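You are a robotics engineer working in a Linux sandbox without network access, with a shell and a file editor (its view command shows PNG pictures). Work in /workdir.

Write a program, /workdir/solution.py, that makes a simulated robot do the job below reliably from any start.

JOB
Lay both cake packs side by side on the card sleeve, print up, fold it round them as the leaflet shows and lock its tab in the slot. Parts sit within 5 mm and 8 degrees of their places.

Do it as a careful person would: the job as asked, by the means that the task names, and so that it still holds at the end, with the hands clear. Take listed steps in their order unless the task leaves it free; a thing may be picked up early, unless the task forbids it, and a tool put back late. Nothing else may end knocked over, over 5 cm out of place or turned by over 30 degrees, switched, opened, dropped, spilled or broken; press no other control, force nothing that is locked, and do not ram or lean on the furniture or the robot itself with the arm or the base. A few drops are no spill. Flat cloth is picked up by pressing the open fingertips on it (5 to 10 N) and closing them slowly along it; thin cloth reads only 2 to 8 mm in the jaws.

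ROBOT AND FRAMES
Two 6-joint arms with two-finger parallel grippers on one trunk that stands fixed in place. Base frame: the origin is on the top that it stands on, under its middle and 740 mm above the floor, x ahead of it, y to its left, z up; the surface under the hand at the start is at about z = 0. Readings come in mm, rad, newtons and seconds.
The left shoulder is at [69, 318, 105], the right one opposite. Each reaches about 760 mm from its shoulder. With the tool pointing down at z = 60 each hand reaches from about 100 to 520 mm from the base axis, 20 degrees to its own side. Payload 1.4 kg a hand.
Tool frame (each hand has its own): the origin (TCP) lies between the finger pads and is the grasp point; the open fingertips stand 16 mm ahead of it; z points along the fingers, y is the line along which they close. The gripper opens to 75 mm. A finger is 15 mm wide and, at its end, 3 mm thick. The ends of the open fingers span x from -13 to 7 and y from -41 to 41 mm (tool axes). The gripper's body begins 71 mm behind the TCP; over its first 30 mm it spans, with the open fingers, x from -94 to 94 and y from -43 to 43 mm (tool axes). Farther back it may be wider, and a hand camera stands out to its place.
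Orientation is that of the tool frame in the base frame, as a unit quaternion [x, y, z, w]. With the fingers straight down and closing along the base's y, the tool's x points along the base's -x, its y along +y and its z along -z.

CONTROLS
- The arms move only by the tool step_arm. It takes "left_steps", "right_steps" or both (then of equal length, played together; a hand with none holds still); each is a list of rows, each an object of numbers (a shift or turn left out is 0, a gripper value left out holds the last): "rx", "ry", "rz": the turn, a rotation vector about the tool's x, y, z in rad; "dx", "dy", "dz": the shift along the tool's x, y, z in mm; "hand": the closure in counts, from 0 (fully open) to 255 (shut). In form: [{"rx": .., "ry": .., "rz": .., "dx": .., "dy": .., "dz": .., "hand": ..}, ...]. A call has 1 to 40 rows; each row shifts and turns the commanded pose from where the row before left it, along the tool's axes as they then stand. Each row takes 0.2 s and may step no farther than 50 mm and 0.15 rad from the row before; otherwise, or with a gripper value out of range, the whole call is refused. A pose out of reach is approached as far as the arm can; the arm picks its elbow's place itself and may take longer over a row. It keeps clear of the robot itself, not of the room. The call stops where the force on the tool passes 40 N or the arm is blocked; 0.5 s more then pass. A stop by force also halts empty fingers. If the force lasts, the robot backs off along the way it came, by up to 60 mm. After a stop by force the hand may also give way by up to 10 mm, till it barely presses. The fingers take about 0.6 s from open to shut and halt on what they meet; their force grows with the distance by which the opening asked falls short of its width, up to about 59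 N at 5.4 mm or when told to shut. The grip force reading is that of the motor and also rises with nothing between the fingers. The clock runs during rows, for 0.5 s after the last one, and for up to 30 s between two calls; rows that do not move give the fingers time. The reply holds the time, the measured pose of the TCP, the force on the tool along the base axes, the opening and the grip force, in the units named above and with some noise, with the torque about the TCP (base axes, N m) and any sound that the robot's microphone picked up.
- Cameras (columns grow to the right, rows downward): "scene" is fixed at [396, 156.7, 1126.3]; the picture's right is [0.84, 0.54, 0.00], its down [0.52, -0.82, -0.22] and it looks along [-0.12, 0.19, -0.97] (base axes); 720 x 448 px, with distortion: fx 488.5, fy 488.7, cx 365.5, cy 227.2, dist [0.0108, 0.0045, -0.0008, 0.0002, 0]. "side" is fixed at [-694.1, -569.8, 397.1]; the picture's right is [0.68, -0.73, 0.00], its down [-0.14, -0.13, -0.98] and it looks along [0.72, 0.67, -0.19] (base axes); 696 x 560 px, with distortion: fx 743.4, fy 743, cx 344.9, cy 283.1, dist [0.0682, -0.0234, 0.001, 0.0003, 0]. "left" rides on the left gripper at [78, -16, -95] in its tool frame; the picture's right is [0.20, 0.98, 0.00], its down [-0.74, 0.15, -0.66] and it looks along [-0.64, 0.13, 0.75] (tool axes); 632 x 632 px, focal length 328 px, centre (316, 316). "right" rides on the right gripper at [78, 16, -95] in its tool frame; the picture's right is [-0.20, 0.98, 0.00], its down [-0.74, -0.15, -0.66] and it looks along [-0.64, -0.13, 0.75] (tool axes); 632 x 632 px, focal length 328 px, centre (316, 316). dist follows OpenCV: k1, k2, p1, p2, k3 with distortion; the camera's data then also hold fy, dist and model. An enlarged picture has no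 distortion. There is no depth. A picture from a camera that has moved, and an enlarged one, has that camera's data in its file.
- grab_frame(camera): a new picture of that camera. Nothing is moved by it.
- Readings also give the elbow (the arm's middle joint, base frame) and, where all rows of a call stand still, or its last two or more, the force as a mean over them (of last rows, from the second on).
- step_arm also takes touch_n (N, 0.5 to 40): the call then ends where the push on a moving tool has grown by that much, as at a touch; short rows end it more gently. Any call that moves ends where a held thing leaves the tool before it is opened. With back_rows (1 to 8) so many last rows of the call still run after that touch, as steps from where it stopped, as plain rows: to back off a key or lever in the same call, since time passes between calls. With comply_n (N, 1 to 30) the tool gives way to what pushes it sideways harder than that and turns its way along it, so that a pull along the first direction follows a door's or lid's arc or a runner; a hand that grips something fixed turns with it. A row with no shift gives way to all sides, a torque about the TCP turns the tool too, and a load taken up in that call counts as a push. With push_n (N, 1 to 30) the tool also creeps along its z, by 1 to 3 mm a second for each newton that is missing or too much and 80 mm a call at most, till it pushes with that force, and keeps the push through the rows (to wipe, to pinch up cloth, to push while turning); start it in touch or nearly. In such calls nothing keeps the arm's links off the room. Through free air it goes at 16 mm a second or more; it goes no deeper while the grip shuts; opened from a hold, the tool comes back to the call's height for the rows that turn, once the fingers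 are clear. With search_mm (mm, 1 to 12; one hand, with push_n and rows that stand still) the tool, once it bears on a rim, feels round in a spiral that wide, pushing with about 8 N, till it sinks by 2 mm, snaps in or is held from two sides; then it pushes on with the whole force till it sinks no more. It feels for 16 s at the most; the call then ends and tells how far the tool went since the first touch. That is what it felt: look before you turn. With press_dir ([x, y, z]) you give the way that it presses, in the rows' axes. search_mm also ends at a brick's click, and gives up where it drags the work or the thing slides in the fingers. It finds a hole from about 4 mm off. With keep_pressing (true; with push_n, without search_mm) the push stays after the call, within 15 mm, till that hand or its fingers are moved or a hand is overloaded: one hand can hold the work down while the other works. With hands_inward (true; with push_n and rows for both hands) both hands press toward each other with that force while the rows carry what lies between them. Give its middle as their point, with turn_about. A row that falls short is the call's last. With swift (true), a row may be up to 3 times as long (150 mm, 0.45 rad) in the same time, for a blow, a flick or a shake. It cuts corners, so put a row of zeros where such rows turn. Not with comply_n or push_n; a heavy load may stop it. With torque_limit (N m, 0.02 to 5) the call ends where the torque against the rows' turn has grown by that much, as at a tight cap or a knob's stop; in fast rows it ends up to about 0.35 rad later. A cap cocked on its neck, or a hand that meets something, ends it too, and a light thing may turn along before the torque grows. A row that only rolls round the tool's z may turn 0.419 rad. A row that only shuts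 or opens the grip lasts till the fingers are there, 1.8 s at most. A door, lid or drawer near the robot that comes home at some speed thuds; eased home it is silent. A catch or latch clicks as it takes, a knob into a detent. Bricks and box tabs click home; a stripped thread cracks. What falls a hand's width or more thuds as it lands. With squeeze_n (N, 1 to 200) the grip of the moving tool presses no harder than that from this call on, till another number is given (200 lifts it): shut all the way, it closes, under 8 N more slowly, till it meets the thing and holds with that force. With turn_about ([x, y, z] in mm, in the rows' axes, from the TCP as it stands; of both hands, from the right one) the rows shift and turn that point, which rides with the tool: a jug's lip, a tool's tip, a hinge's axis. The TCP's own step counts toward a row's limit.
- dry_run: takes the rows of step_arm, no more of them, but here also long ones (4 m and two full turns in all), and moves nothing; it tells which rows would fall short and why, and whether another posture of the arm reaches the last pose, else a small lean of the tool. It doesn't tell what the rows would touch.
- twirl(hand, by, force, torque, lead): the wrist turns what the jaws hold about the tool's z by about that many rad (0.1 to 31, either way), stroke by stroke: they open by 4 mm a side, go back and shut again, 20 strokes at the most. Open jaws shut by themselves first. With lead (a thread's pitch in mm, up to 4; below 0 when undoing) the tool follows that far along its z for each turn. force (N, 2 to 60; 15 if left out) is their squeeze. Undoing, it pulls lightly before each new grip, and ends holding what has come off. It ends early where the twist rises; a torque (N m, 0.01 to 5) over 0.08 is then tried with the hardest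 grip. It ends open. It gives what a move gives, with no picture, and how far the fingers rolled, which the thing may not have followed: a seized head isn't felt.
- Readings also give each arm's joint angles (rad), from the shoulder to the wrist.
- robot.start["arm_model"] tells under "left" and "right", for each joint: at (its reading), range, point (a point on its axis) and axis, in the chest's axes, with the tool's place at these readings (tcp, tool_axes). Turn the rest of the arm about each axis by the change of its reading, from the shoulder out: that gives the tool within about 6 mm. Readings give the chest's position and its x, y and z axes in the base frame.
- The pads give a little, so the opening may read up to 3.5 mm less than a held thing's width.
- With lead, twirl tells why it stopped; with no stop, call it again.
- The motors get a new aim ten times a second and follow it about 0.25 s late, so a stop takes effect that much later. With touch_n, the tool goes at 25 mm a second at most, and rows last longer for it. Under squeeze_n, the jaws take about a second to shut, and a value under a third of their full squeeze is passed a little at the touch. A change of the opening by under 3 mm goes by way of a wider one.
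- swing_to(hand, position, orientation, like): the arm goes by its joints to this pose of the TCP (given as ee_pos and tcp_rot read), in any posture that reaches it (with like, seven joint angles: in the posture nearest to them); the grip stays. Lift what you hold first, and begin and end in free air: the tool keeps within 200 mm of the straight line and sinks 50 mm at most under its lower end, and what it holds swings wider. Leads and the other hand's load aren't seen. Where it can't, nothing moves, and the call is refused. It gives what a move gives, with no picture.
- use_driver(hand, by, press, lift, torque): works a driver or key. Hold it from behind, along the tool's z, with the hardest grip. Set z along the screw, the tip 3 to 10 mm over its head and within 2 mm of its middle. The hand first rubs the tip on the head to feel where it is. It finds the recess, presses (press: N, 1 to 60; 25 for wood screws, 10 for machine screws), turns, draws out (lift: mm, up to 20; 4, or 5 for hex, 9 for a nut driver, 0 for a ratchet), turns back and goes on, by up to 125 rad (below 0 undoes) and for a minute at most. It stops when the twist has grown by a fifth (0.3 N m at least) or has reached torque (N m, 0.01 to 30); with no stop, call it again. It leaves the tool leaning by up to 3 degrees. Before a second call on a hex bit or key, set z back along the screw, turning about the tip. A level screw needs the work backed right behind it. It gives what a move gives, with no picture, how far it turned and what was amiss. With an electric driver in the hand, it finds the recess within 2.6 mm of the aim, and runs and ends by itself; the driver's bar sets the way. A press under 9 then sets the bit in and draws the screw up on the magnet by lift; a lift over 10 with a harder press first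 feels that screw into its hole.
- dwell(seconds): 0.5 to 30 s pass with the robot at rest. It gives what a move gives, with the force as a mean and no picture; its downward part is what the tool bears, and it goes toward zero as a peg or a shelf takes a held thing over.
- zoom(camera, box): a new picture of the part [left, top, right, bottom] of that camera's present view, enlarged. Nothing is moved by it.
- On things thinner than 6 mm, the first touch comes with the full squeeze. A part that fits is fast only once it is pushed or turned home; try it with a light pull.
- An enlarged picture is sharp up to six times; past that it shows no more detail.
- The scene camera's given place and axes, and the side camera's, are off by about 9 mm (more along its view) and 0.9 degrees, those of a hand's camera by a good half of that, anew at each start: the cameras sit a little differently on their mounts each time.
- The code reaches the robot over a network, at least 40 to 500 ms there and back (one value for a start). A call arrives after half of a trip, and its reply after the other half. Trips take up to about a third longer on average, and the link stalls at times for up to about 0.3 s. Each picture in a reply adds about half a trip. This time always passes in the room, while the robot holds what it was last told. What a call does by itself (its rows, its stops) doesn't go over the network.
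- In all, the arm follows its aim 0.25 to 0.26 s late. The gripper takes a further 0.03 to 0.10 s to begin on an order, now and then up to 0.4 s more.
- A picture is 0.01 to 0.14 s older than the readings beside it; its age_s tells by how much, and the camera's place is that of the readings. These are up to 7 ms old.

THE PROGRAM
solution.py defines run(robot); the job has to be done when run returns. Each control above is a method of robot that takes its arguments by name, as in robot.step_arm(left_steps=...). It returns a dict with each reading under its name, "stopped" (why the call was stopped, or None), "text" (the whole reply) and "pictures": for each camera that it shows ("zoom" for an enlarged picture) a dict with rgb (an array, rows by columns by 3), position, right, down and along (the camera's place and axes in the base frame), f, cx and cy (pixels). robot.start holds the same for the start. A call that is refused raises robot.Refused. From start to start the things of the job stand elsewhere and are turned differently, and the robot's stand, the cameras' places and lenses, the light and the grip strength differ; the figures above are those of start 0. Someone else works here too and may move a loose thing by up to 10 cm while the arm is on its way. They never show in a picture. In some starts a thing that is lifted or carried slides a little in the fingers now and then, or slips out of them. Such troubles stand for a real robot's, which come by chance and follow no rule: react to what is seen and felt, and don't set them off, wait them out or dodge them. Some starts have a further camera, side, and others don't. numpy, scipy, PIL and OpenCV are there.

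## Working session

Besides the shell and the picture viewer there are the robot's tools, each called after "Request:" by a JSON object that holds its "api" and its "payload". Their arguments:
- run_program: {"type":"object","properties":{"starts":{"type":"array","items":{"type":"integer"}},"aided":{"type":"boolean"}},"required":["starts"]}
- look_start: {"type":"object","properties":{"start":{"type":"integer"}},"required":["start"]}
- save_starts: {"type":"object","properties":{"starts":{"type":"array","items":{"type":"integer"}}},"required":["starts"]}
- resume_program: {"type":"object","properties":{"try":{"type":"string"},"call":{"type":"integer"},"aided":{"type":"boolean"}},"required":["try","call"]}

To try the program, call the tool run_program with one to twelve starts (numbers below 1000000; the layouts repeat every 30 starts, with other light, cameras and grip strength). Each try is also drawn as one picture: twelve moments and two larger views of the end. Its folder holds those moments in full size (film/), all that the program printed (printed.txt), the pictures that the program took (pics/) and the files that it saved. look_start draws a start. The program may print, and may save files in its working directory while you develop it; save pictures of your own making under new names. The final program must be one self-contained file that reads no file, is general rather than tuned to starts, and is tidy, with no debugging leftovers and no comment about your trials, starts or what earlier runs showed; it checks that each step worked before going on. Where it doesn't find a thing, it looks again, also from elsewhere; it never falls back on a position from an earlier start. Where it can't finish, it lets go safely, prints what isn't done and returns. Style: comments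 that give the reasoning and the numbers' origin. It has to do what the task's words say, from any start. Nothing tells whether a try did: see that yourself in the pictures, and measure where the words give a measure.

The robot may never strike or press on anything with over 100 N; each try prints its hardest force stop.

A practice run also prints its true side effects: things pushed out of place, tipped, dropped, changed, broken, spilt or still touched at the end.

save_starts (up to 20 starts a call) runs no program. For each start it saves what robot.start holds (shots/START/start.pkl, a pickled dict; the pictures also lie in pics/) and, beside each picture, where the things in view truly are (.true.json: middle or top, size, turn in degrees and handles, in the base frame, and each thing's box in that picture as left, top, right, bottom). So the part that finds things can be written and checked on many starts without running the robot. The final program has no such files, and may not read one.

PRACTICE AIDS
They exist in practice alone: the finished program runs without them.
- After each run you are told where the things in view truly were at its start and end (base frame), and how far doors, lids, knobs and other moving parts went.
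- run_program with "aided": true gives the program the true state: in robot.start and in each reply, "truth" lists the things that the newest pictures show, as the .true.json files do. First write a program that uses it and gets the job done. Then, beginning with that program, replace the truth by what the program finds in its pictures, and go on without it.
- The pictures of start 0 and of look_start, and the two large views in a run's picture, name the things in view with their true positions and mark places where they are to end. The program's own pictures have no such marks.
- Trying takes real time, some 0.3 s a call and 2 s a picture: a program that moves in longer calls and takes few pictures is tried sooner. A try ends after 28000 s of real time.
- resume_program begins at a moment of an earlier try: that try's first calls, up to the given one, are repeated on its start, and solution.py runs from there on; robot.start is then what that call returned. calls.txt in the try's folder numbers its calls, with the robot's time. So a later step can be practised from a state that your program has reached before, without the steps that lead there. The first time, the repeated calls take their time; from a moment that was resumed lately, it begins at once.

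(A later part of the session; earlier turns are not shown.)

```bash
cd /workdir && cat src/a_geometry* src/b_things*
```

```text
"""Twin pack: lay two cake packs on a card sleeve, fold it round them and lock its tab.

One arm does the job:
  1. find table, leaflet, sleeve and packs, and calibrate the arm on them with its camera;
  2. slide the sleeve to where the hand has room for the whole fold;
  3. lay the packs on the base panel and close the gap between them;
  4. pinch the tab wall and crease the hinges, so that the card stays curled;
  5. push the curled card over the packs and steer the tab into its slot.

Lengths are in mm and poses are 4 x 4 matrices; most functions take whole arrays of them.
"""
import cv2
import numpy as np
from scipy.ndimage import map_coordinates
from scipy.sparse import coo_matrix
from scipy.sparse.csgraph import dijkstra
from scipy.spatial.transform import Rotation


class Setback(Exception):
    """A step did not come off. It may be tried again after a new look."""


# ------------------------------------------------------------------------------ geometry

X, Y, Z = range(3)
rad, inv, norm = np.radians, np.linalg.inv, np.linalg.norm


def shift(x=0.0, y=0.0, z=0.0):
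    x, y, z = np.broadcast_arrays(x, y, z)
    T = np.zeros(x.shape + (4, 4)) + np.eye(4)
    T[..., X, 3], T[..., Y, 3], T[..., Z, 3] = x, y, z
    return T


def turn(axis, angle):
    T = np.zeros(np.shape(angle) + (4, 4)) + np.eye(4)
    i, j = (axis + 1) % 3, (axis + 2) % 3
    T[..., i, i] = T[..., j, j] = np.cos(angle)
    T[..., j, i] = np.sin(angle)
    T[..., i, j] = -T[..., j, i]
    return T


def flat(spot):
    """The pose on the table for [x, y, yaw]."""
    spot = np.asarray(spot, float)
    return shift(spot[..., 0], spot[..., 1]) @ turn(Z, spot[..., 2])


def spot_of(T):
    return np.stack([T[..., X, 3], T[..., Y, 3], np.arctan2(T[..., Y, X], T[..., X, X])], -1)


def pose(v):
    """The pose for [x, y, z, rotation vector]."""
    T = shift(v[..., 0], v[..., 1], v[..., 2])
    R = Rotation.from_rotvec(v[..., 3:].reshape(-1, 3)).as_matrix()
    T[..., :3, :3] = R.reshape(v.shape[:-1] + (3, 3))
    return T


def vector_of(T):
    return np.r_[T[:3, 3], Rotation.from_matrix(T[:3, :3]).as_rotvec()]


def placed(T, points):
    """Points (n x 3) given in the frames T, in the frame that T is given in."""
    return np.asarray(points, float) @ np.swapaxes(T[..., :3, :3], -1, -2) + T[..., None, :3, 3]


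def wrapped(angle, period=2 * np.pi):
    return (angle + period / 2) % period - period / 2


def grid(*axes):
    return np.stack(np.meshgrid(*axes, indexing='ij'), -1).reshape(-1, len(axes)).astype(float)


def box_distance(points, half):
    """Signed distance from a box round the origin with these half sizes."""
    d = np.abs(points) - half
    return norm(np.maximum(d, 0), axis=-1) + np.minimum(d.max(-1), 0)


def straight(A, B, step=15.0, angle=0.1):
    """Poses along the straight way from A (left out) to B."""
    v = vector_of(inv(A) @ B)
    n = int(max(norm(v[:3]) / step, norm(v[3:]) / angle)) + 1
    return A @ pose(np.arange(1, n + 1)[:, None] / n * v)


def search(score, middle, spread, rounds=40, crowd=150):
    """The best point of a rugged score, by differential evolution."""
    rng = np.random.default_rng(0)
    x = middle + rng.normal(size=(4 * crowd, len(middle))) * spread
    x[0] = middle
    s = score(x)
    keep = np.argsort(-s)[:crowd]
    x, s = x[keep], s[keep]
    for _ in range(rounds):
        good = x[np.argsort(-s)[rng.integers(crowd // 8, size=crowd)]]
        a, b = x[rng.integers(crowd, size=(2, crowd))]
        trial = x + rng.uniform(0.3, 0.9, (crowd, 1)) * (good - x + a - b)
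        t = score(trial)
        better = t > s
        x[better], s[better] = trial[better], t[better]
    return x[s.argmax()], s.max()


# ------------------------------------------------------------------------------- the arm

# Link lengths and joint ranges are those of robot.start['arm_model'], whose third joint is
# fixed and is left out. side is +1 for the left arm and -1 for the right one.
JOINT_LOW = np.array([-2.583, -1.536, 0.035, -1.536, 0.035, -2.059])
JOINT_HIGH = np.array([3.019, 2.059, 3.054, 1.536, 3.107, 2.059])
WRIST_TO_TOOL = turn(Y, np.pi / 2) @ shift(44, 0, 166.3)
TIP = 16.0      # the fingertips stand this far ahead of the TCP
OPEN = 75.0


def arm_base(side):
    return np.array([60.0, 300.0 * side])


def links(q, side):
    """The frames of upper arm, forearm, wrist and tool."""
    q = np.moveaxis(q, -1, 0)
    upper = shift(*arm_base(side), 105) @ turn(Z, -side * q[0]) @ shift(20) @ turn(Y, q[1])
    fore = upper @ shift(z=264) @ turn(Y, q[2] - np.pi / 2)
    wrist = fore @ shift(245, 0, 60) @ turn(Y, q[3])
    tool = wrist @ shift(74) @ turn(Z, side * (q[4] - np.pi / 2)) @ turn(X, -side * q[5])
    return upper, fore, wrist, tool @ WRIST_TO_TOOL


def joints_for(tool, side):
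    """The joint angles, elbow up, for a pose of the tool; nan where it is out of reach."""
    T = shift(*-arm_base(side), -105) @ tool @ inv(WRIST_TO_TOOL)
    swing = np.arctan2(T[..., Y, 3], T[..., X, 3])
    T = turn(Z, -swing) @ T
    yaw = np.arcsin(np.clip(T[..., Y, X], -1, 1))
    pitch = wrapped(np.arctan2(-T[..., Z, X], T[..., X, X]) - np.pi / 2) + np.pi / 2
    rest = turn(Z, -yaw) @ turn(Y, -pitch) @ T
    roll = np.arctan2(rest[..., Z, Y], rest[..., Y, Y])
    out, up = T[..., X, 3] - 20 - 74 * np.cos(pitch), T[..., Z, 3] + 74 * np.sin(pitch)
    a, b, c = 264, np.hypot(245, 60), np.hypot(out, up)
    with np.errstate(invalid='ignore'):
        shoulder = np.arctan2(out, up) - np.arccos((a * a + c * c - b * b) / (2 * a * c))
        elbow = np.arccos((c * c - a * a - b * b) / (2 * a * b)) + np.arctan2(60, 245)
    return np.stack([-side * swing, shoulder, elbow, pitch - shoulder - elbow + np.pi / 2,
                     np.pi / 2 + side * yaw, -side * roll], -1)


def slack(q):
    """How far (rad) the joints are from the ends of their ranges."""
    room = np.minimum(q - JOINT_LOW, JOINT_HIGH - q)
    # A nearly stretched elbow turns small errors of reach into large ones of angle.
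    room[..., 2] -= 0.6 * (q[..., 2] < np.pi / 2)
    return np.nan_to_num(room.min(-1), nan=-9.0)


# ---------------------------------------------------------------------------- the things

# The sleeve's frame lies under the middle of its base panel, with x toward the hinges.
# Its panels are base, side wall, top and tab wall; all sizes are measured on the parts.
PANELS = np.array([121.0, 43.6, 106.9, 41.0])
CARD_WIDTH, CARD = 80.0, 2.0
FLAT_FOLDS = rad([0.0, 0.0, 20.0])      # the tab wall comes slightly raised
SLEEVE_ENDS = (-60.5, 252.0)
SLOT = -46.5
PACK = np.array([120.0, 50.0, 40.0])
PACK_PLACES = np.array([32.5, -17.5])   # touching, between the side wall and the slot

# Sleeve and packs as six boxes, and the thing (0 sleeve, 1 and 2 packs) that each belongs to.
BOX_HALF = np.array([[length, CARD_WIDTH, CARD] for length in PANELS] + [PACK, PACK]) / 2
BOX_THING = np.array([0, 0, 0, 0, 1, 2])
GREEN, YELLOW = 0, 1
BOX_COLOUR = np.minimum(BOX_THING, YELLOW)
CORNERS = grid([-1, 1], [-1, 1], [-1, 1])

# The leaflet is a 420 x 306 mm sheet that leans at 60 degrees; its stand reaches 193 mm back.
# Its frame lies at the middle of the lower edge, with y pointing to the back.
LEAFLET_FACE = turn(X, rad(60))
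LEAFLET_CORNERS = np.array([[-210, 0, 0], [210, 0, 0], [210, 306, 0], [-210, 306, 0]])
# Spots of the print (across, up the sheet) that are green, yellow and blank.
LEAFLET_PRINT = (
    [(90, 42), (165, 42), (90, 90), (165, 90), (127, 67), (-25, 93), (-59, 51), (-66, 88),
     (12, 97), (-152, 194), (-180, 183), (-124, 206), (165, 213), (-179, 64), (73, 181)],
    [(110, 110), (155, 110), (110, 21), (155, 21), (1, 51), (-25, 44), (28, 60), (-75, 197),
     (-17, 261)],
    [(58, 70), (195, 77), (-152, 140), (-52, 155), (141, 158), (-159, 233), (41, 246),
     (-152, 22), (41, 291), (141, 255), (35, 20), (-105, 110)])


def panel_frames(folds):
    """The middles of the four panels in the sleeve's frame, for three hinge angles."""
    T = shift(np.zeros(folds.shape[:-1]), 0, CARD / 2)
    frames = [T]
    for i in range(3):
        T = T @ shift(PANELS[i] / 2) @ turn(Y, -folds[..., i]) @ shift(PANELS[i + 1] / 2)
        frames.append(T)
    return np.stack(frames, -3)


def leaflet_distance(points, leaflet):
    """Distance from the wedge that the leaflet and its stand take up."""
    x, y, z = np.moveaxis(placed(inv(flat(leaflet)), points), -1, 0)
    beside = np.abs(x) - 210
    before = np.maximum(np.maximum(z * 0.5 - y * 0.866, y - 193), z - 265)
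    return np.where((beside > 0) & (before > 0), np.hypot(beside, before),
                    np.maximum(beside, before))


# ------------------------------------------------------------------------------ pictures

class Picture:
    """A camera's picture, its lens and its colours as they differ from the table's."""

    def __init__(self, data):
        self.given = shift(*data['position'])
        axes = np.array([data['right'], data['down'], data['along']]).T
        self.given[:3, :3] = Rotation.from_matrix(axes).as_matrix()
        self.focal = np.array([data['f'], data.get('fy') or data['f']])
        self.centre = np.array([data['cx'], data['cy']]) - 0.5
        self.distortion = np.zeros(5) if data.get('dist') is None else np.array(data['dist'])
        self.rgb = np.asarray(data['rgb'], np.float32)
        self.size = np.array(self.rgb.shape[1::-1])

    def pixels(self, camera, points):
        """Where points show when the camera has this pose; far outside if behind it."""
        P = placed(inv(camera), points)
        depth = P[..., Z]
        x, y = (np.clip(P[..., i] / np.maximum(depth, 1), -2, 2) for i in (X, Y))
        k1, k2, p1, p2, k3 = self.distortion
        r2 = x * x + y * y
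        g = 1 + r2 * (k1 + r2 * (k2 + r2 * k3))
        uv = np.stack([x * g + 2 * p1 * x * y + p2 * (r2 + 2 * x * x),
                       y * g + 2 * p2 * x * y + p1 * (r2 + 2 * y * y)], -1)
        return np.where(((depth > 10) & (r2 < 2.2))[..., None], uv * self.focal + self.centre, -999)

    def shows(self, uv, border=0):
        return ((uv >= border) & (uv <= self.size - 1 - border)).all(-1)

    def at(self, image, uv, outside=False):
        ij = np.clip(np.rint(uv).astype(int), 0, self.size - 1)
        return np.where(self.shows(uv), image[ij[..., 1], ij[..., 0]], outside)

    def sort_colours(self, camera, table_points):
        """Colour ratios don't change with shade, and the table's take out the camera's cast."""
        red, green, blue = cv2.split(cv2.GaussianBlur(self.rgb, (0, 0), 0.8) + 4)
        maps = np.log(green / red), np.log(green / blue), (red + green + blue) / 3
        uv = self.pixels(camera, table_points)
        u, v, light = (self.at(m, uv) for m in maps)
        beige = (u > -0.25) & (u < 0.08) & (v > 0.08) & (v < 0.36) & (light > 45)
        if beige.sum() < 10:
            raise Setback('the picture shows no table')
        beige &= light > 0.75 * np.median(light[beige])
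        u0, v0, light0 = (np.median(m[beige]) for m in (u, v, light))
        u, v, self.light = maps[0] - u0, maps[1] - v0, maps[2] / light0
        # Against the table the card has u = 0.5, a pack v = 0.3 to 0.9, the floor u = -0.08.
        self.hue = np.stack([u, v])
        self.mask = np.stack([(u > 0.3) & (v > -0.15), (v > 0.27) & (u < 0.12)])
        self.dark = (self.light < np.where(v < -0.04, 0.5, 0.3)) & ~self.mask.any(0)
        # These are linear in the share that a thing has of a pixel, so they don't shift edges.
        red, green, blue = cv2.split(self.rgb)
        self.tint = np.stack([green - np.exp(u0) * red, green - np.exp(v0) * blue]) / light0
        return self

    def blot(self, camera, outline):
        """A mask of what a flat or convex thing with these corners covers."""
        mask = np.zeros(self.light.shape, np.uint8)
        between = np.linspace(0, 1, 12)[:, None, None, None]
        points = between * outline[:, None] + (1 - between) * outline
        uv = self.pixels(camera, points.reshape(-1, 3))
        uv = uv[uv[:, 0] > -999]
        if len(uv):
            cv2.fillConvexPoly(mask, cv2.convexHull(uv.astype(np.int32)), 1)
        return mask > 0


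def on_table(xy, height=0.0):
    return np.concatenate([xy, np.full(xy.shape[:-1] + (1,), height)], -1)


def softened(mask, pixels=1.5):
    return cv2.GaussianBlur(mask.astype(np.float32), (0, 0), pixels)


def leaflet_blot(picture, camera, leaflet):
    return picture.blot(camera, placed(flat(leaflet) @ LEAFLET_FACE, LEAFLET_CORNERS))


def gripper_blot(picture, mount, width):
    """A mask of what the fingers and the gripper's body hide from the hand's camera."""
    finger = np.array([[x, y, z] for back, thick, z in ((-7, 4, 17), (-66, 26, -48))
                       for x in (back, 8) for y in (-1, thick)]) + [0, width / 2, 0]
    parts = finger, finger * [1, -1, 1], grid([-92, 12], [-72, 72], [-62, -75])
    return np.any([picture.blot(mount, part) for part in parts], 0)


def find_leaflet(picture, camera, near=None):
    """The leaflet's spot, by its print, and the share of the print that matches there."""
    u, v = picture.hue
    green, yellow = picture.mask[GREEN] | (u > 0.25) & (v > -0.12), picture.mask[YELLOW]
    blank = (v < -0.05) & (u < 0.2) & (picture.light > 0.55)
    spots = on_table(np.concatenate(LEAFLET_PRINT).astype(float))
    kinds = np.repeat(range(3), [len(s) for s in LEAFLET_PRINT])

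    def scorer(blur):
        maps = [softened(m, blur) for m in (green, yellow, blank)]

        def score(leaflet):
            face = flat(leaflet) @ LEAFLET_FACE
            uv = picture.pixels(camera, placed(face, spots))
            shares = [picture.at(m, uv[:, kinds == k]).mean(-1) for k, m in enumerate(maps)]
            facing = ((camera[:3, 3] - face[:, :3, 3]) * face[:, :3, Z]).sum(-1) > 0
            return np.cbrt(np.prod(shares, 0)) * facing
        return score

    if near is None:
        # Its green drawings lie low on the sheet, so green spots tell where to try.
        xy = grid(np.arange(-650, 750, 24), np.arange(-750, 750, 24))
        xy = xy[picture.at(softened(green, 4), picture.pixels(camera, on_table(xy, 60))) > 0.3]
        yaw = rad(np.arange(0, 360, 6))
        tried = flat(np.c_[np.repeat(xy, len(yaw), 0), np.tile(yaw, len(xy))])
        tried = spot_of(np.concatenate([tried @ shift(-127, -33), tried @ shift(25, -46)]))
        if not len(tried):
            return np.zeros(3), 0.0
        near = tried[np.argsort(-scorer(4)(tried))[:4]]
    sharp = scorer(1.5)
    return max((search(sharp, spot, [15, 15, 0.08], 20, 60) for spot in np.atleast_2d(near)),
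               key=lambda found: found[1])


def table_votes(picture, camera, leaflet, standing):
    """For each pixel, how much it speaks for or against being table."""
    # The floor can be of the table's colour, but a sharp edge parts them. So the table is
    # the smooth beige that reaches in between the things that stand on it.
    u, v = (softened(hue) for hue in picture.hue)
    logs = np.log(cv2.GaussianBlur(picture.rgb, (0, 0), 1.5) + 8)
    slope = np.hypot(*np.gradient(logs, axis=(0, 1))).max(-1)
    sheet = leaflet_blot(picture, camera, leaflet)
    feet = placed(flat(leaflet), LEAFLET_CORNERS[:2])[:, :2]
    sure = picture.blot(camera, on_table(np.r_[feet, standing, [arm_base(1), arm_base(-1), [0, 0]]]))
    beige = (np.abs(u) < 0.1) & (v > -0.08) & (v < 0.14) & ~sheet
    smooth = beige & (slope < 0.009 + np.median(slope[beige & sure]))
    _, labels = cv2.connectedComponents(cv2.erode(smooth.astype(np.uint8), np.ones((4, 4))))
    seeds = np.bincount(labels[sure], minlength=labels.max() + 1) > 40
    grown = cv2.dilate((seeds[labels] & (labels > 0)).astype(np.uint8), np.ones((9, 9))) > 0
    unsure = picture.dark | picture.mask.any(0) | sheet | (labels > 0)
    return np.where(grown | sure, 1.0, np.where(unsure, 0, -0.3))


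class Table:
    """The table top: a rectangle given by the normals of its edges and their offsets."""

    def __init__(self, pictures, camera, leaflet, standing):
        steps = np.arange(-1000, 1000, 8)
        cells, middle, best = on_table(grid(steps, steps)), len(steps) // 2, -np.inf
        # The arm hides a different part in each picture, so the best vote counts.
        votes = np.max([p.at(table_votes(p, camera, leaflet, standing), p.pixels(camera, cells))
                        for p in pictures], 0).astype(np.float32).reshape(len(steps), -1) - 0.03
        for degrees in range(90):
            turned = cv2.warpAffine(votes, cv2.getRotationMatrix2D((middle, middle), -degrees, 1),
                                    votes.shape, borderValue=-0.03)
            # The mast stands on the table, so the rectangle is grown from the origin.
            ends = [[middle - 15, middle + 15], [middle - 15, middle + 15]]
            for axis in (0, 1) * 3:
                low, high = ends[1 - axis]
                sums = np.cumsum(np.moveaxis(turned, axis, 0)[:, low:high].sum(1))
                ends[axis] = [sums[:middle].argmin() + 1, sums[middle:].argmax() + middle + 1]
            total = turned[slice(*ends[0]), slice(*ends[1])].sum()
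            if total > best:
                best, (x, y) = total, (np.array(ends) - middle - 0.5) * 8
                axes = turn(Z, rad(degrees))[:2, :2].T
                self.normals = np.concatenate([axes, -axes])
                self.offsets = np.array([x[1], y[1], -x[0], -y[0]])

    def inside(self, xy):
        """How far points lie inside each of the four edges."""
        return self.offsets - xy[..., :2] @ self.normals.T


def find_oblong(picture, camera, colour, size, ignored):
    """The spot of the best oblong of this colour and size, and the share of it that shows."""
    mask = picture.mask[colour] & ~ignored
    if colour == YELLOW:
        mask = (picture.hue[1] > 0.17) & (picture.hue[0] < 0.1) & ~ignored & (
            softened(mask, 6) > 0.02)
    bare = (np.abs(picture.hue) < 0.1).all(0) & ~picture.dark & ~ignored
    fill, out = softened(mask) - 0.7 * softened(bare), softened(mask)
    half = np.asarray(size) / 2
    inner = grid(np.linspace(-0.92, 0.92, 14), [-0.75, -0.25, 0.25, 0.75], [1]) * half
    rim = np.r_[grid(np.linspace(-1, 1, 10), [-1, 1], [0]), grid([-1, 1], [-0.6, 0, 0.6], [0])]
    # A tall thing's sides show too, so its rim is looked for that much farther out.
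    rim *= half + 5 + 0.4 * half[Z]

    def score(spots):
        T = flat(spots) @ shift(z=half[Z])
        return (picture.at(fill, picture.pixels(camera, placed(T, inner))).mean(-1)
                - 0.5 * picture.at(out, picture.pixels(camera, placed(T, rim))).mean(-1))

    xy = grid(np.arange(-500, 750, 16), np.arange(-850, 850, 16))
    xy = xy[picture.at(out, picture.pixels(camera, on_table(xy, size[Z]))) > 0.5]
    if not len(xy):
        return np.zeros(3), 0.0
    yaw = rad(np.arange(0, 180, 10))
    tried = np.c_[np.repeat(xy, len(yaw), 0), np.tile(yaw, len(xy))]
    return search(score, tried[score(tried).argmax()], [15, 15, 0.1], 20, 60)


def slot_showing(picture, camera, sleeve):
    """How clearly a sleeve at this spot shows a bright slot with green card on both sides."""
    across = grid(np.arange(-78, -28, 0.5), np.linspace(-14, 14, 9), [CARD])
    uv = picture.pixels(camera, placed(flat(sleeve), across))
    green = picture.at(picture.hue[GREEN], uv).reshape(-1, 9).mean(1)
    beside = np.minimum(green[:-28], green[28:])
    return float((beside - green[14:-14])[beside > 0.3].max(initial=0))
```

```bash
cd /workdir && cat src/c_belief*
```

```text
# -------------------------------------------------------------------- calibrating by sight

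def fingertip(picture, near):
    """The top of the dark finger near this pixel, or None without a plain table behind it."""
    left, top = np.rint(near).astype(int) - 32
    patch = cv2.resize(picture.light[top:top + 64, left:left + 64], None, fx=4, fy=4,
                       interpolation=cv2.INTER_CUBIC)
    behind, finger = np.median(patch[:40]), np.percentile(patch[-60:], 10)
    if behind < 0.6 or finger > 0.55 * behind:
        return None
    rows, columns = np.nonzero(patch < (behind + finger) / 2)
    if rows.min() < 20:
        return None
    apex = np.array([columns[rows < rows.min() + 6].mean(), rows.min()]) / 4 - 0.4 + [left, top]
    around = apex + [[-8, -2], [0, -6], [8, -2]]
    plain = max(np.abs(picture.at(hue, around)).max() for hue in picture.hue) < 0.12
    return apex if plain and picture.at(picture.dark, apex + [0, 7]) else None


# That top is the corner of the finger's end next to the camera, in the tool's frame.
FINGERTIPS = np.array([[6.3, -39.0, 15.8], [6.3, 39.0, 15.8]])


def first_box_hit(boxes, eye, points):
    """For rays from the eye through points: the number of the first box met, or -1."""
    local = inv(boxes)
    start = placed(local, eye[None])
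    ray = placed(local, points) - start + 1e-9
    a, b = (BOX_HALF[:, None] - start) / ray, (-BOX_HALF[:, None] - start) / ray
    enter, leave = np.minimum(a, b).max(-1), np.maximum(a, b).min(-1)
    enter[(enter > leave) | (leave < 0)] = np.inf
    return np.where(np.isfinite(enter.min(0)), enter.argmin(0), -1)


class Outline:
    """Points along the outlines that the boxes show to a camera."""

    def __init__(self, picture, camera, boxes, things, blind):
        eye, pieces = camera[:3, 3], []
        for box in np.flatnonzero(np.isin(BOX_THING, things)):
            half, local_eye = BOX_HALF[box], placed(inv(boxes[box]), [eye])[0]
            for along, a, b in grid(range(3), [-1, 1], [-1, 1]).astype(int):
                i, j = (along + 1) % 3, (along + 2) % 3
                # An edge belongs to the outline if one of its two faces is seen and one not.
                if (a * local_eye[i] > half[i]) != (b * local_eye[j] > half[j]) and half[along] > 5:
                    P = np.zeros((int(half[along] / 2), 3))
                    P[:, along] = np.linspace(-1, 1, len(P)) * (half[along] - 2.5)
                    P[:, i], P[:, j] = a * half[i], b * half[j]
                    pieces.append(np.c_[np.full(len(P), box), P, P + np.eye(3)[along]])
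        rows = np.concatenate(pieces)
        self.box, self.local = rows[:, 0].astype(int), rows[:, 4:]
        ahead = self.pixels(picture, camera, boxes)
        self.local = rows[:, 1:4]
        uv = self.pixels(picture, camera, boxes)
        normal = (ahead - uv)[:, ::-1] * [1, -1] + 1e-9
        world = self.points(boxes)
        inner = self.points(boxes, 0.98)
        normal *= np.sign(((uv - picture.pixels(camera, inner)) * normal).sum(-1))[:, None]
        self.normal = normal / np.maximum(norm(normal, axis=-1, keepdims=True), 1e-12)
        # Only an edge with its own box on one side and another colour on the other one shows.
        pixel = (self.normal @ camera[:3, :2].T) * norm(world - eye, axis=-1)[:, None] / picture.focal[0]
        keep = picture.shows(uv, 8) & (norm(ahead - uv, axis=-1) > 0.15) & ~picture.at(blind, uv)
        colours = np.r_[BOX_COLOUR, -1]
        for step, own in ((-4, True), (-1, True), (1.5, False), (5, False)):
            seen = colours[first_box_hit(boxes, eye, world + step * pixel)]
            keep &= (seen == BOX_COLOUR[self.box]) == own
        keep &= first_box_hit(boxes, eye, world - pixel) == self.box
        self.box, self.local, self.normal = self.box[keep], self.local[keep], self.normal[keep]
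        self.colour, self.thing = BOX_COLOUR[self.box], BOX_THING[self.box]

    def points(self, boxes, scale=1.0):
        T = boxes[..., self.box, :3, :]
        return (T[..., :3] * (scale * self.local[:, None])).sum(-1) + T[..., 3]

    def pixels(self, picture, camera, boxes):
        return picture.pixels(camera, self.points(boxes))

    def measure(self, picture, uv, reach):
        """How far out (pixels) each edge really lies, nan if not found; and which are hidden."""
        steps = np.arange(-reach - 4, reach + 5)
        line = uv[:, None] + steps[:, None] * self.normal[:, None]

        def along(image):
            return map_coordinates(image, line[..., ::-1].transpose(2, 0, 1), order=1, mode='nearest')

        def runs(values, first, last):
            return np.mean([values[:, k:k + 2 * reach + 1] for k in range(first + 4, last + 5)], 0)

        green = (self.colour == GREEN)[:, None]
        u, v = along(picture.hue[0]), along(picture.hue[1])
        hue = np.where(green, u * (v > -0.15), v * (u < 0.15))
        inside, outside = runs(hue, -3, -2), runs(hue, 2, 3)
        dark = picture.at(picture.dark, line, True)
        clear = runs(dark, -4, 4) == 0
        edge = (inside > np.where(green, 0.25, 0.15)) & (outside < 0.55 * inside) & clear
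        steep = (runs(hue, -2, -1) - runs(hue, 1, 2)) * edge / (1 + (steps[4:-4] / reach) ** 2 / 2)
        best = steep.argmax(-1)
        tint = np.where(green, along(picture.tint[GREEN]), along(picture.tint[YELLOW]))
        tint = np.take_along_axis(tint, best[:, None] + np.arange(9), -1)
        high, low = tint[:, :2].mean(-1, keepdims=True), tint[:, -2:].mean(-1, keepdims=True)
        # The share of the thing in the five middle pixels tells where between them it ends.
        share = np.clip((tint[:, 2:-2] - low) / np.maximum(high - low, 1e-3), -0.2, 1.2).sum(-1)
        found = (steep.max(-1) > 0.06) & ((high - low)[:, 0] > 0.02)
        return np.where(found, best - reach - 2.5 + share, np.nan), ~clear[:, reach]


class Belief:
    """One Kalman filter for the errors of arm and cameras and for the places of the things.

    The hand camera measures things and fingertips in the same picture, so what it leaves
    open (a shift of the whole world) doesn't matter for handling them.
    """
    # The parts of the state and their spreads at first, after the errors stated for this robot.
    PARTS = dict(offsets=rad([2, 2, 2, 4.5, 4.5, 3]),       # of the joints' readings
                 sag=rad([0, 0.15, 0.3, 1.2, 1.2, 0]),      # of the joints, per N m of weight
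                 gains=[0.004] * 6,
                 shift=[15] * 3,
                 mount=[4] * 3 + [rad(0.5)] * 3,
                 scene=[8, 8, 12] + [rad(0.7)] * 3,
                 things=[0] * 18,                           # six for each, from its anchor
                 folds=[0, 0, rad(1)],
                 wander=[1.5] * 3 + [rad(0.3)] * 3,         # of the hand; holds only near a posture
                 jitter=[0.2] * 3 + [rad(0.08)] * 3,        # new in each picture
                 swell=[0.3] * 2)                           # of green and yellow outlines, likewise
    SPREAD = np.concatenate(list(PARTS.values()))
    AT = {name: slice(end - len(part), end) for (name, part), end
          in zip(PARTS.items(), np.cumsum([len(part) for part in PARTS.values()]))}
    FRESH = slice(AT['jitter'].start, None)
    SWELL = np.array([-0.45, -0.8])     # pixels: rounded, shaded edges show a little inside

    def __init__(self, side, middle):
        self.side = side
        self.x, self.P = np.zeros(len(self.SPREAD)), np.diag(self.SPREAD ** 2)
        self.x[self.AT['folds']] = FLAT_FOLDS
        self.anchors = np.array([np.eye(4)] * 3)
        self.held = None
        self.middle = middle    # a posture amid the work, round which the errors are laid out
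        self.middle_load = self.weight_torques(middle)

    def weight_torques(self, q):
        """N m on the joints; the masses (kg) are estimates for an arm of this size."""
        frames = links(q, self.side)
        masses = [(1.47, [0, 0, 132]), (0.98, [122, 0, 30]), (0.87, [54, 0, 0]), (0.65, [-44, 0, -106])]
        middles = [placed(T, [at])[..., 0, :] for T, (_, at) in zip(frames, masses)]
        joints = [(T[..., :3, 3], T[..., :3, Y]) for T in frames[:3]]
        joints.append((placed(frames[2], [[74, 0, 0]])[..., 0, :], self.side * frames[2][..., :3, Z]))
        torques = np.zeros(q.shape)
        for j, (point, axis) in enumerate(joints):
            lever = sum(mass * (middle - point) for (mass, _), middle in zip(masses[j:], middles[j:]))
            torques[..., j + 1] = (np.cross(lever, [0, 0, -9.81e-3]) * axis).sum(-1)
        return torques

    def errors(self, q, x):
        """What has to be added to the joints' readings, and the shift of the whole arm."""
        offsets = x[..., self.AT['offsets']]
        joints = (offsets + x[..., self.AT['sag']] * (self.weight_torques(q) - self.middle_load)
                  + x[..., self.AT['gains']] * (q - self.middle))
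        moved = links(self.middle + offsets, self.side)[-1] - links(self.middle, self.side)[-1]
        return joints, shift(*np.moveaxis(x[..., self.AT['shift']] - moved[..., :3, 3], -1, 0))

    def tool(self, q, x=None):
        """The true pose of the tool at these readings of the joints."""
        x = self.x if x is None else x
        joints, moved = self.errors(q, x)
        return moved @ links(q + joints, self.side)[-1] @ pose(x[..., self.AT['wander']])

    def readings_for(self, tool):
        """What the joints read when the tool truly has this pose."""
        tool = inv(self.errors(self.middle, self.x)[1]) @ tool @ inv(pose(self.x[self.AT['wander']]))
        q = true = joints_for(tool, self.side)
        for _ in range(2):
            q = true - self.errors(np.nan_to_num(q), self.x)[0]
        return q

    def things(self, x=None):
        """The poses of the sleeve and the two packs; that of a held pack in the tool's frame."""
        x = self.x if x is None else x
        return self.anchors @ pose(x[..., self.AT['things']].reshape(x.shape[:-1] + (3, 6)))

    def spots(self):
        return spot_of(self.things())

    def folds(self):
        return self.x[self.AT['folds']]

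    def boxes(self, q, x=None):
        x = self.x if x is None else x
        things = self.things(x)
        if self.held:
            things[..., self.held, :, :] = self.tool(q, x) @ things[..., self.held, :, :]
        return np.concatenate([things[..., :1, :, :] @ panel_frames(x[..., self.AT['folds']]),
                               things[..., 1:, :, :] @ shift(z=PACK[Z] / 2)], -3)

    def camera(self, picture, x=None):
        x = self.x if x is None else x
        jitter = pose(x[..., self.AT['jitter']])
        if picture.mount is None:
            return picture.given @ pose(x[..., self.AT['scene']]) @ jitter
        return self.tool(picture.joints, x) @ jitter @ picture.mount @ pose(x[..., self.AT['mount']])

    def leave(self, distance):
        """The joints move this far (rad), so what held for the last posture fades."""
        at, kept = self.AT['wander'], np.exp(-distance / 1.2)
        self.x[at] *= kept
        self.P[at] *= kept
        self.P[:, at] *= kept
        self.P[at, at] += (1 - kept ** 2) * np.diag(self.SPREAD[at] ** 2)

    def loosen(self, thing, mm, degrees):
        """Allow for a thing having slid and turned on the table by about so much."""
        at = self.AT['things'].start + 6 * thing + np.array([0, 1, 5])
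        self.P[at, at] += np.array([mm, mm, rad(degrees)]) ** 2

    def put(self, thing, T, spread=(0,) * 6):
        """Start a thing anew at this pose."""
        at = self.AT['things'].start + 6 * thing + np.arange(6)
        self.anchors[thing], self.x[at] = T, 0
        self.P[at] = self.P[:, at] = 0
        self.P[at, at] = np.square(spread)

    def bend(self, folds, degrees):
        """Start the hinges anew at these angles."""
        at = self.AT['folds']
        self.x[at] = folds
        self.P[at] = self.P[:, at] = 0
        self.P[at, at] = np.eye(3) * rad(degrees) ** 2

    def roots(self):
        """Independent steps of one standard deviation each, as rows."""
        scale = np.sqrt(np.diag(self.P)) + 1e-9
        values, vectors = np.linalg.eigh(self.P / scale / scale[:, None])
        return (vectors * np.sqrt(np.abs(values)) * scale[:, None]).T[values > 1e-9]

    def predict(self, picture, outline, x):
        return outline.pixels(picture, self.camera(picture, x), self.boxes(picture.joints, x))

    def rough_fit(self, picture, outline, roots):
        """The state that lays the outlines on their colours, wherever these lie."""
        uv = self.predict(picture, outline, self.x + np.r_[0 * roots[:1], 0.01 * roots])
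        basis, sizes, motions = np.linalg.svd((uv[1:] - uv[0]).reshape(len(roots), -1) / 0.01,
                                              full_matrices=False)
        count = int((sizes / np.sqrt(len(outline.box)) > 1.5).sum())
        if not count:
            return self.x
        steps = basis[:, :count].T @ roots
        depth = []
        for mask in picture.mask & ~picture.blind:
            mask = cv2.morphologyEx(mask.astype(np.uint8), cv2.MORPH_CLOSE, np.ones((7, 7)))
            depth.append(cv2.distanceTransform(mask, cv2.DIST_L2, 3)
                         - cv2.distanceTransform(1 - mask, cv2.DIST_L2, 3))
        some = slice(None, None, len(outline.box) // 120 + 1)
        green, normal = outline.colour[some] == GREEN, outline.normal[some]
        hidden = picture.dark | picture.blind

        def scorer(width):
            def level(at):
                value = np.where(green, picture.at(depth[GREEN], at), picture.at(depth[YELLOW], at))
                return np.tanh(value / width) * ~picture.at(hidden, at, True)

            def score(z):
                at = self.predict(picture, outline, self.x + z @ steps)[:, some]
                fit = 1.4 * level(at - normal * width) - level(at + normal * width)
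                return 40 * fit.mean(-1) - 0.5 * (z ** 2).sum(-1)
            return score

        wide = sizes[0] / np.sqrt(len(outline.box))
        z = search(scorer(np.clip(wide / 3, 4, 10)), np.zeros(count), 1.0, 30, 20 * min(count, 6))[0]
        near = np.minimum(6 * np.sqrt(len(outline.box)) / sizes[:count], 1)
        return self.x + search(scorer(4), z, near, 15, 48)[0] @ steps

    def fit(self, picture, things):
        """The state and covariance after this picture, and each thing's edges: found, expected."""
        roots, x = self.roots(), self.x

        def outline_at(x):
            return Outline(picture, self.camera(picture, x), self.boxes(picture.joints, x),
                           things, picture.blind)

        outline = outline_at(x)
        if len(outline.box) > 10:
            x = self.rough_fit(picture, outline, roots)
        z = np.linalg.lstsq(roots.T, x - self.x, rcond=None)[0]
        for reach in (9, 5, 3):
            outline = outline_at(x)
            uv = self.predict(picture, outline, x)
            out, hidden = outline.measure(picture, uv, reach)
            found = np.isfinite(out)
            seen = uv + np.nan_to_num(out)[:, None] * outline.normal
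            for _ in range(3):
                near = x + np.r_[0 * roots[:1], 1e-3 * roots]
                off = ((self.predict(picture, outline, near) - seen) * outline.normal).sum(-1)
                off += (near[:, self.AT['swell']] + self.SWELL)[:, outline.colour]
                slopes = (off[1:] - off[0]) / 1e-3
                # Edges are good to about 0.7 pixels; those much farther off are something else.
                weights = found / 0.7 ** 2 / (1 + (off[0] / (reach / 3)) ** 2) ** 2
                normal = np.eye(len(z)) + (slopes * weights) @ slopes.T
                z = np.linalg.solve(normal, (slopes * weights) @ (z @ slopes - off[0]))
                x = self.x + z @ roots
        good = found & (np.abs(off[0]) < 2.0)
        counts = [np.bincount(outline.thing[kept], minlength=3) for kept in (good, good | ~hidden)]
        return x, roots.T @ np.linalg.solve(normal, roots), *counts

    def see_fingertips(self, picture):
        def predict(x):
            return picture.pixels(picture.mount @ pose(x[..., self.AT['mount']]), FINGERTIPS)

        for i in range(2):
            uv = predict(self.x + np.r_[[0 * self.x], 1e-4 * np.eye(len(self.x))])[:, i]
            seen = fingertip(picture, uv[0])
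            if seen is not None:
                self.correct(seen - uv[0], (uv[1:] - uv[0]).T / 1e-4, 1.2)

    def correct(self, surprise, slopes, spread):
        """A plain Kalman step, left out if the surprise is beyond belief."""
        S = slopes @ self.P @ slopes.T + spread ** 2 * np.eye(len(surprise))
        if surprise @ np.linalg.solve(S, surprise) < 20:
            gain = self.P @ slopes.T @ inv(S)
            self.x, self.P = self.x + gain @ surprise, self.P - gain @ S @ gain.T

    def see(self, picture, things=(0, 1, 2)):
        """Take a picture in. Returns the things that it shows well, and those that it belies."""
        x, P, found, expected = self.fit(picture, things)
        for thing in things:
            if expected[thing] > 12 and found[thing] < 0.8 * expected[thing] and thing != self.held:
                # Someone may have moved it by up to 10 cm. Believe that if it fits far better.
                before = self.P.copy()
                self.loosen(thing, 50, 20)
                moved = self.fit(picture, things)
                if (moved[2][thing] > max(1.25 * found[thing], 0.7 * moved[3][thing], 20)
                        and moved[2].sum() > found.sum() + 8):
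                    x, P, found, expected = moved
                else:
                    self.P = before
        shown = {t for t in things if found[t] > max(0.6 * expected[t], 15)}
        belied = {t for t in things if expected[t] > 25 and found[t] < 0.45 * expected[t]}
        if shown and belied:
            return self.see(picture, [t for t in things if t not in belied])[0], belied
        if shown:
            self.x, self.P = x, P
            self.x[self.FRESH] = self.P[self.FRESH] = self.P[:, self.FRESH] = 0
            self.P[self.FRESH, self.FRESH] = np.diag(self.SPREAD[self.FRESH] ** 2)
        return shown, belied
```

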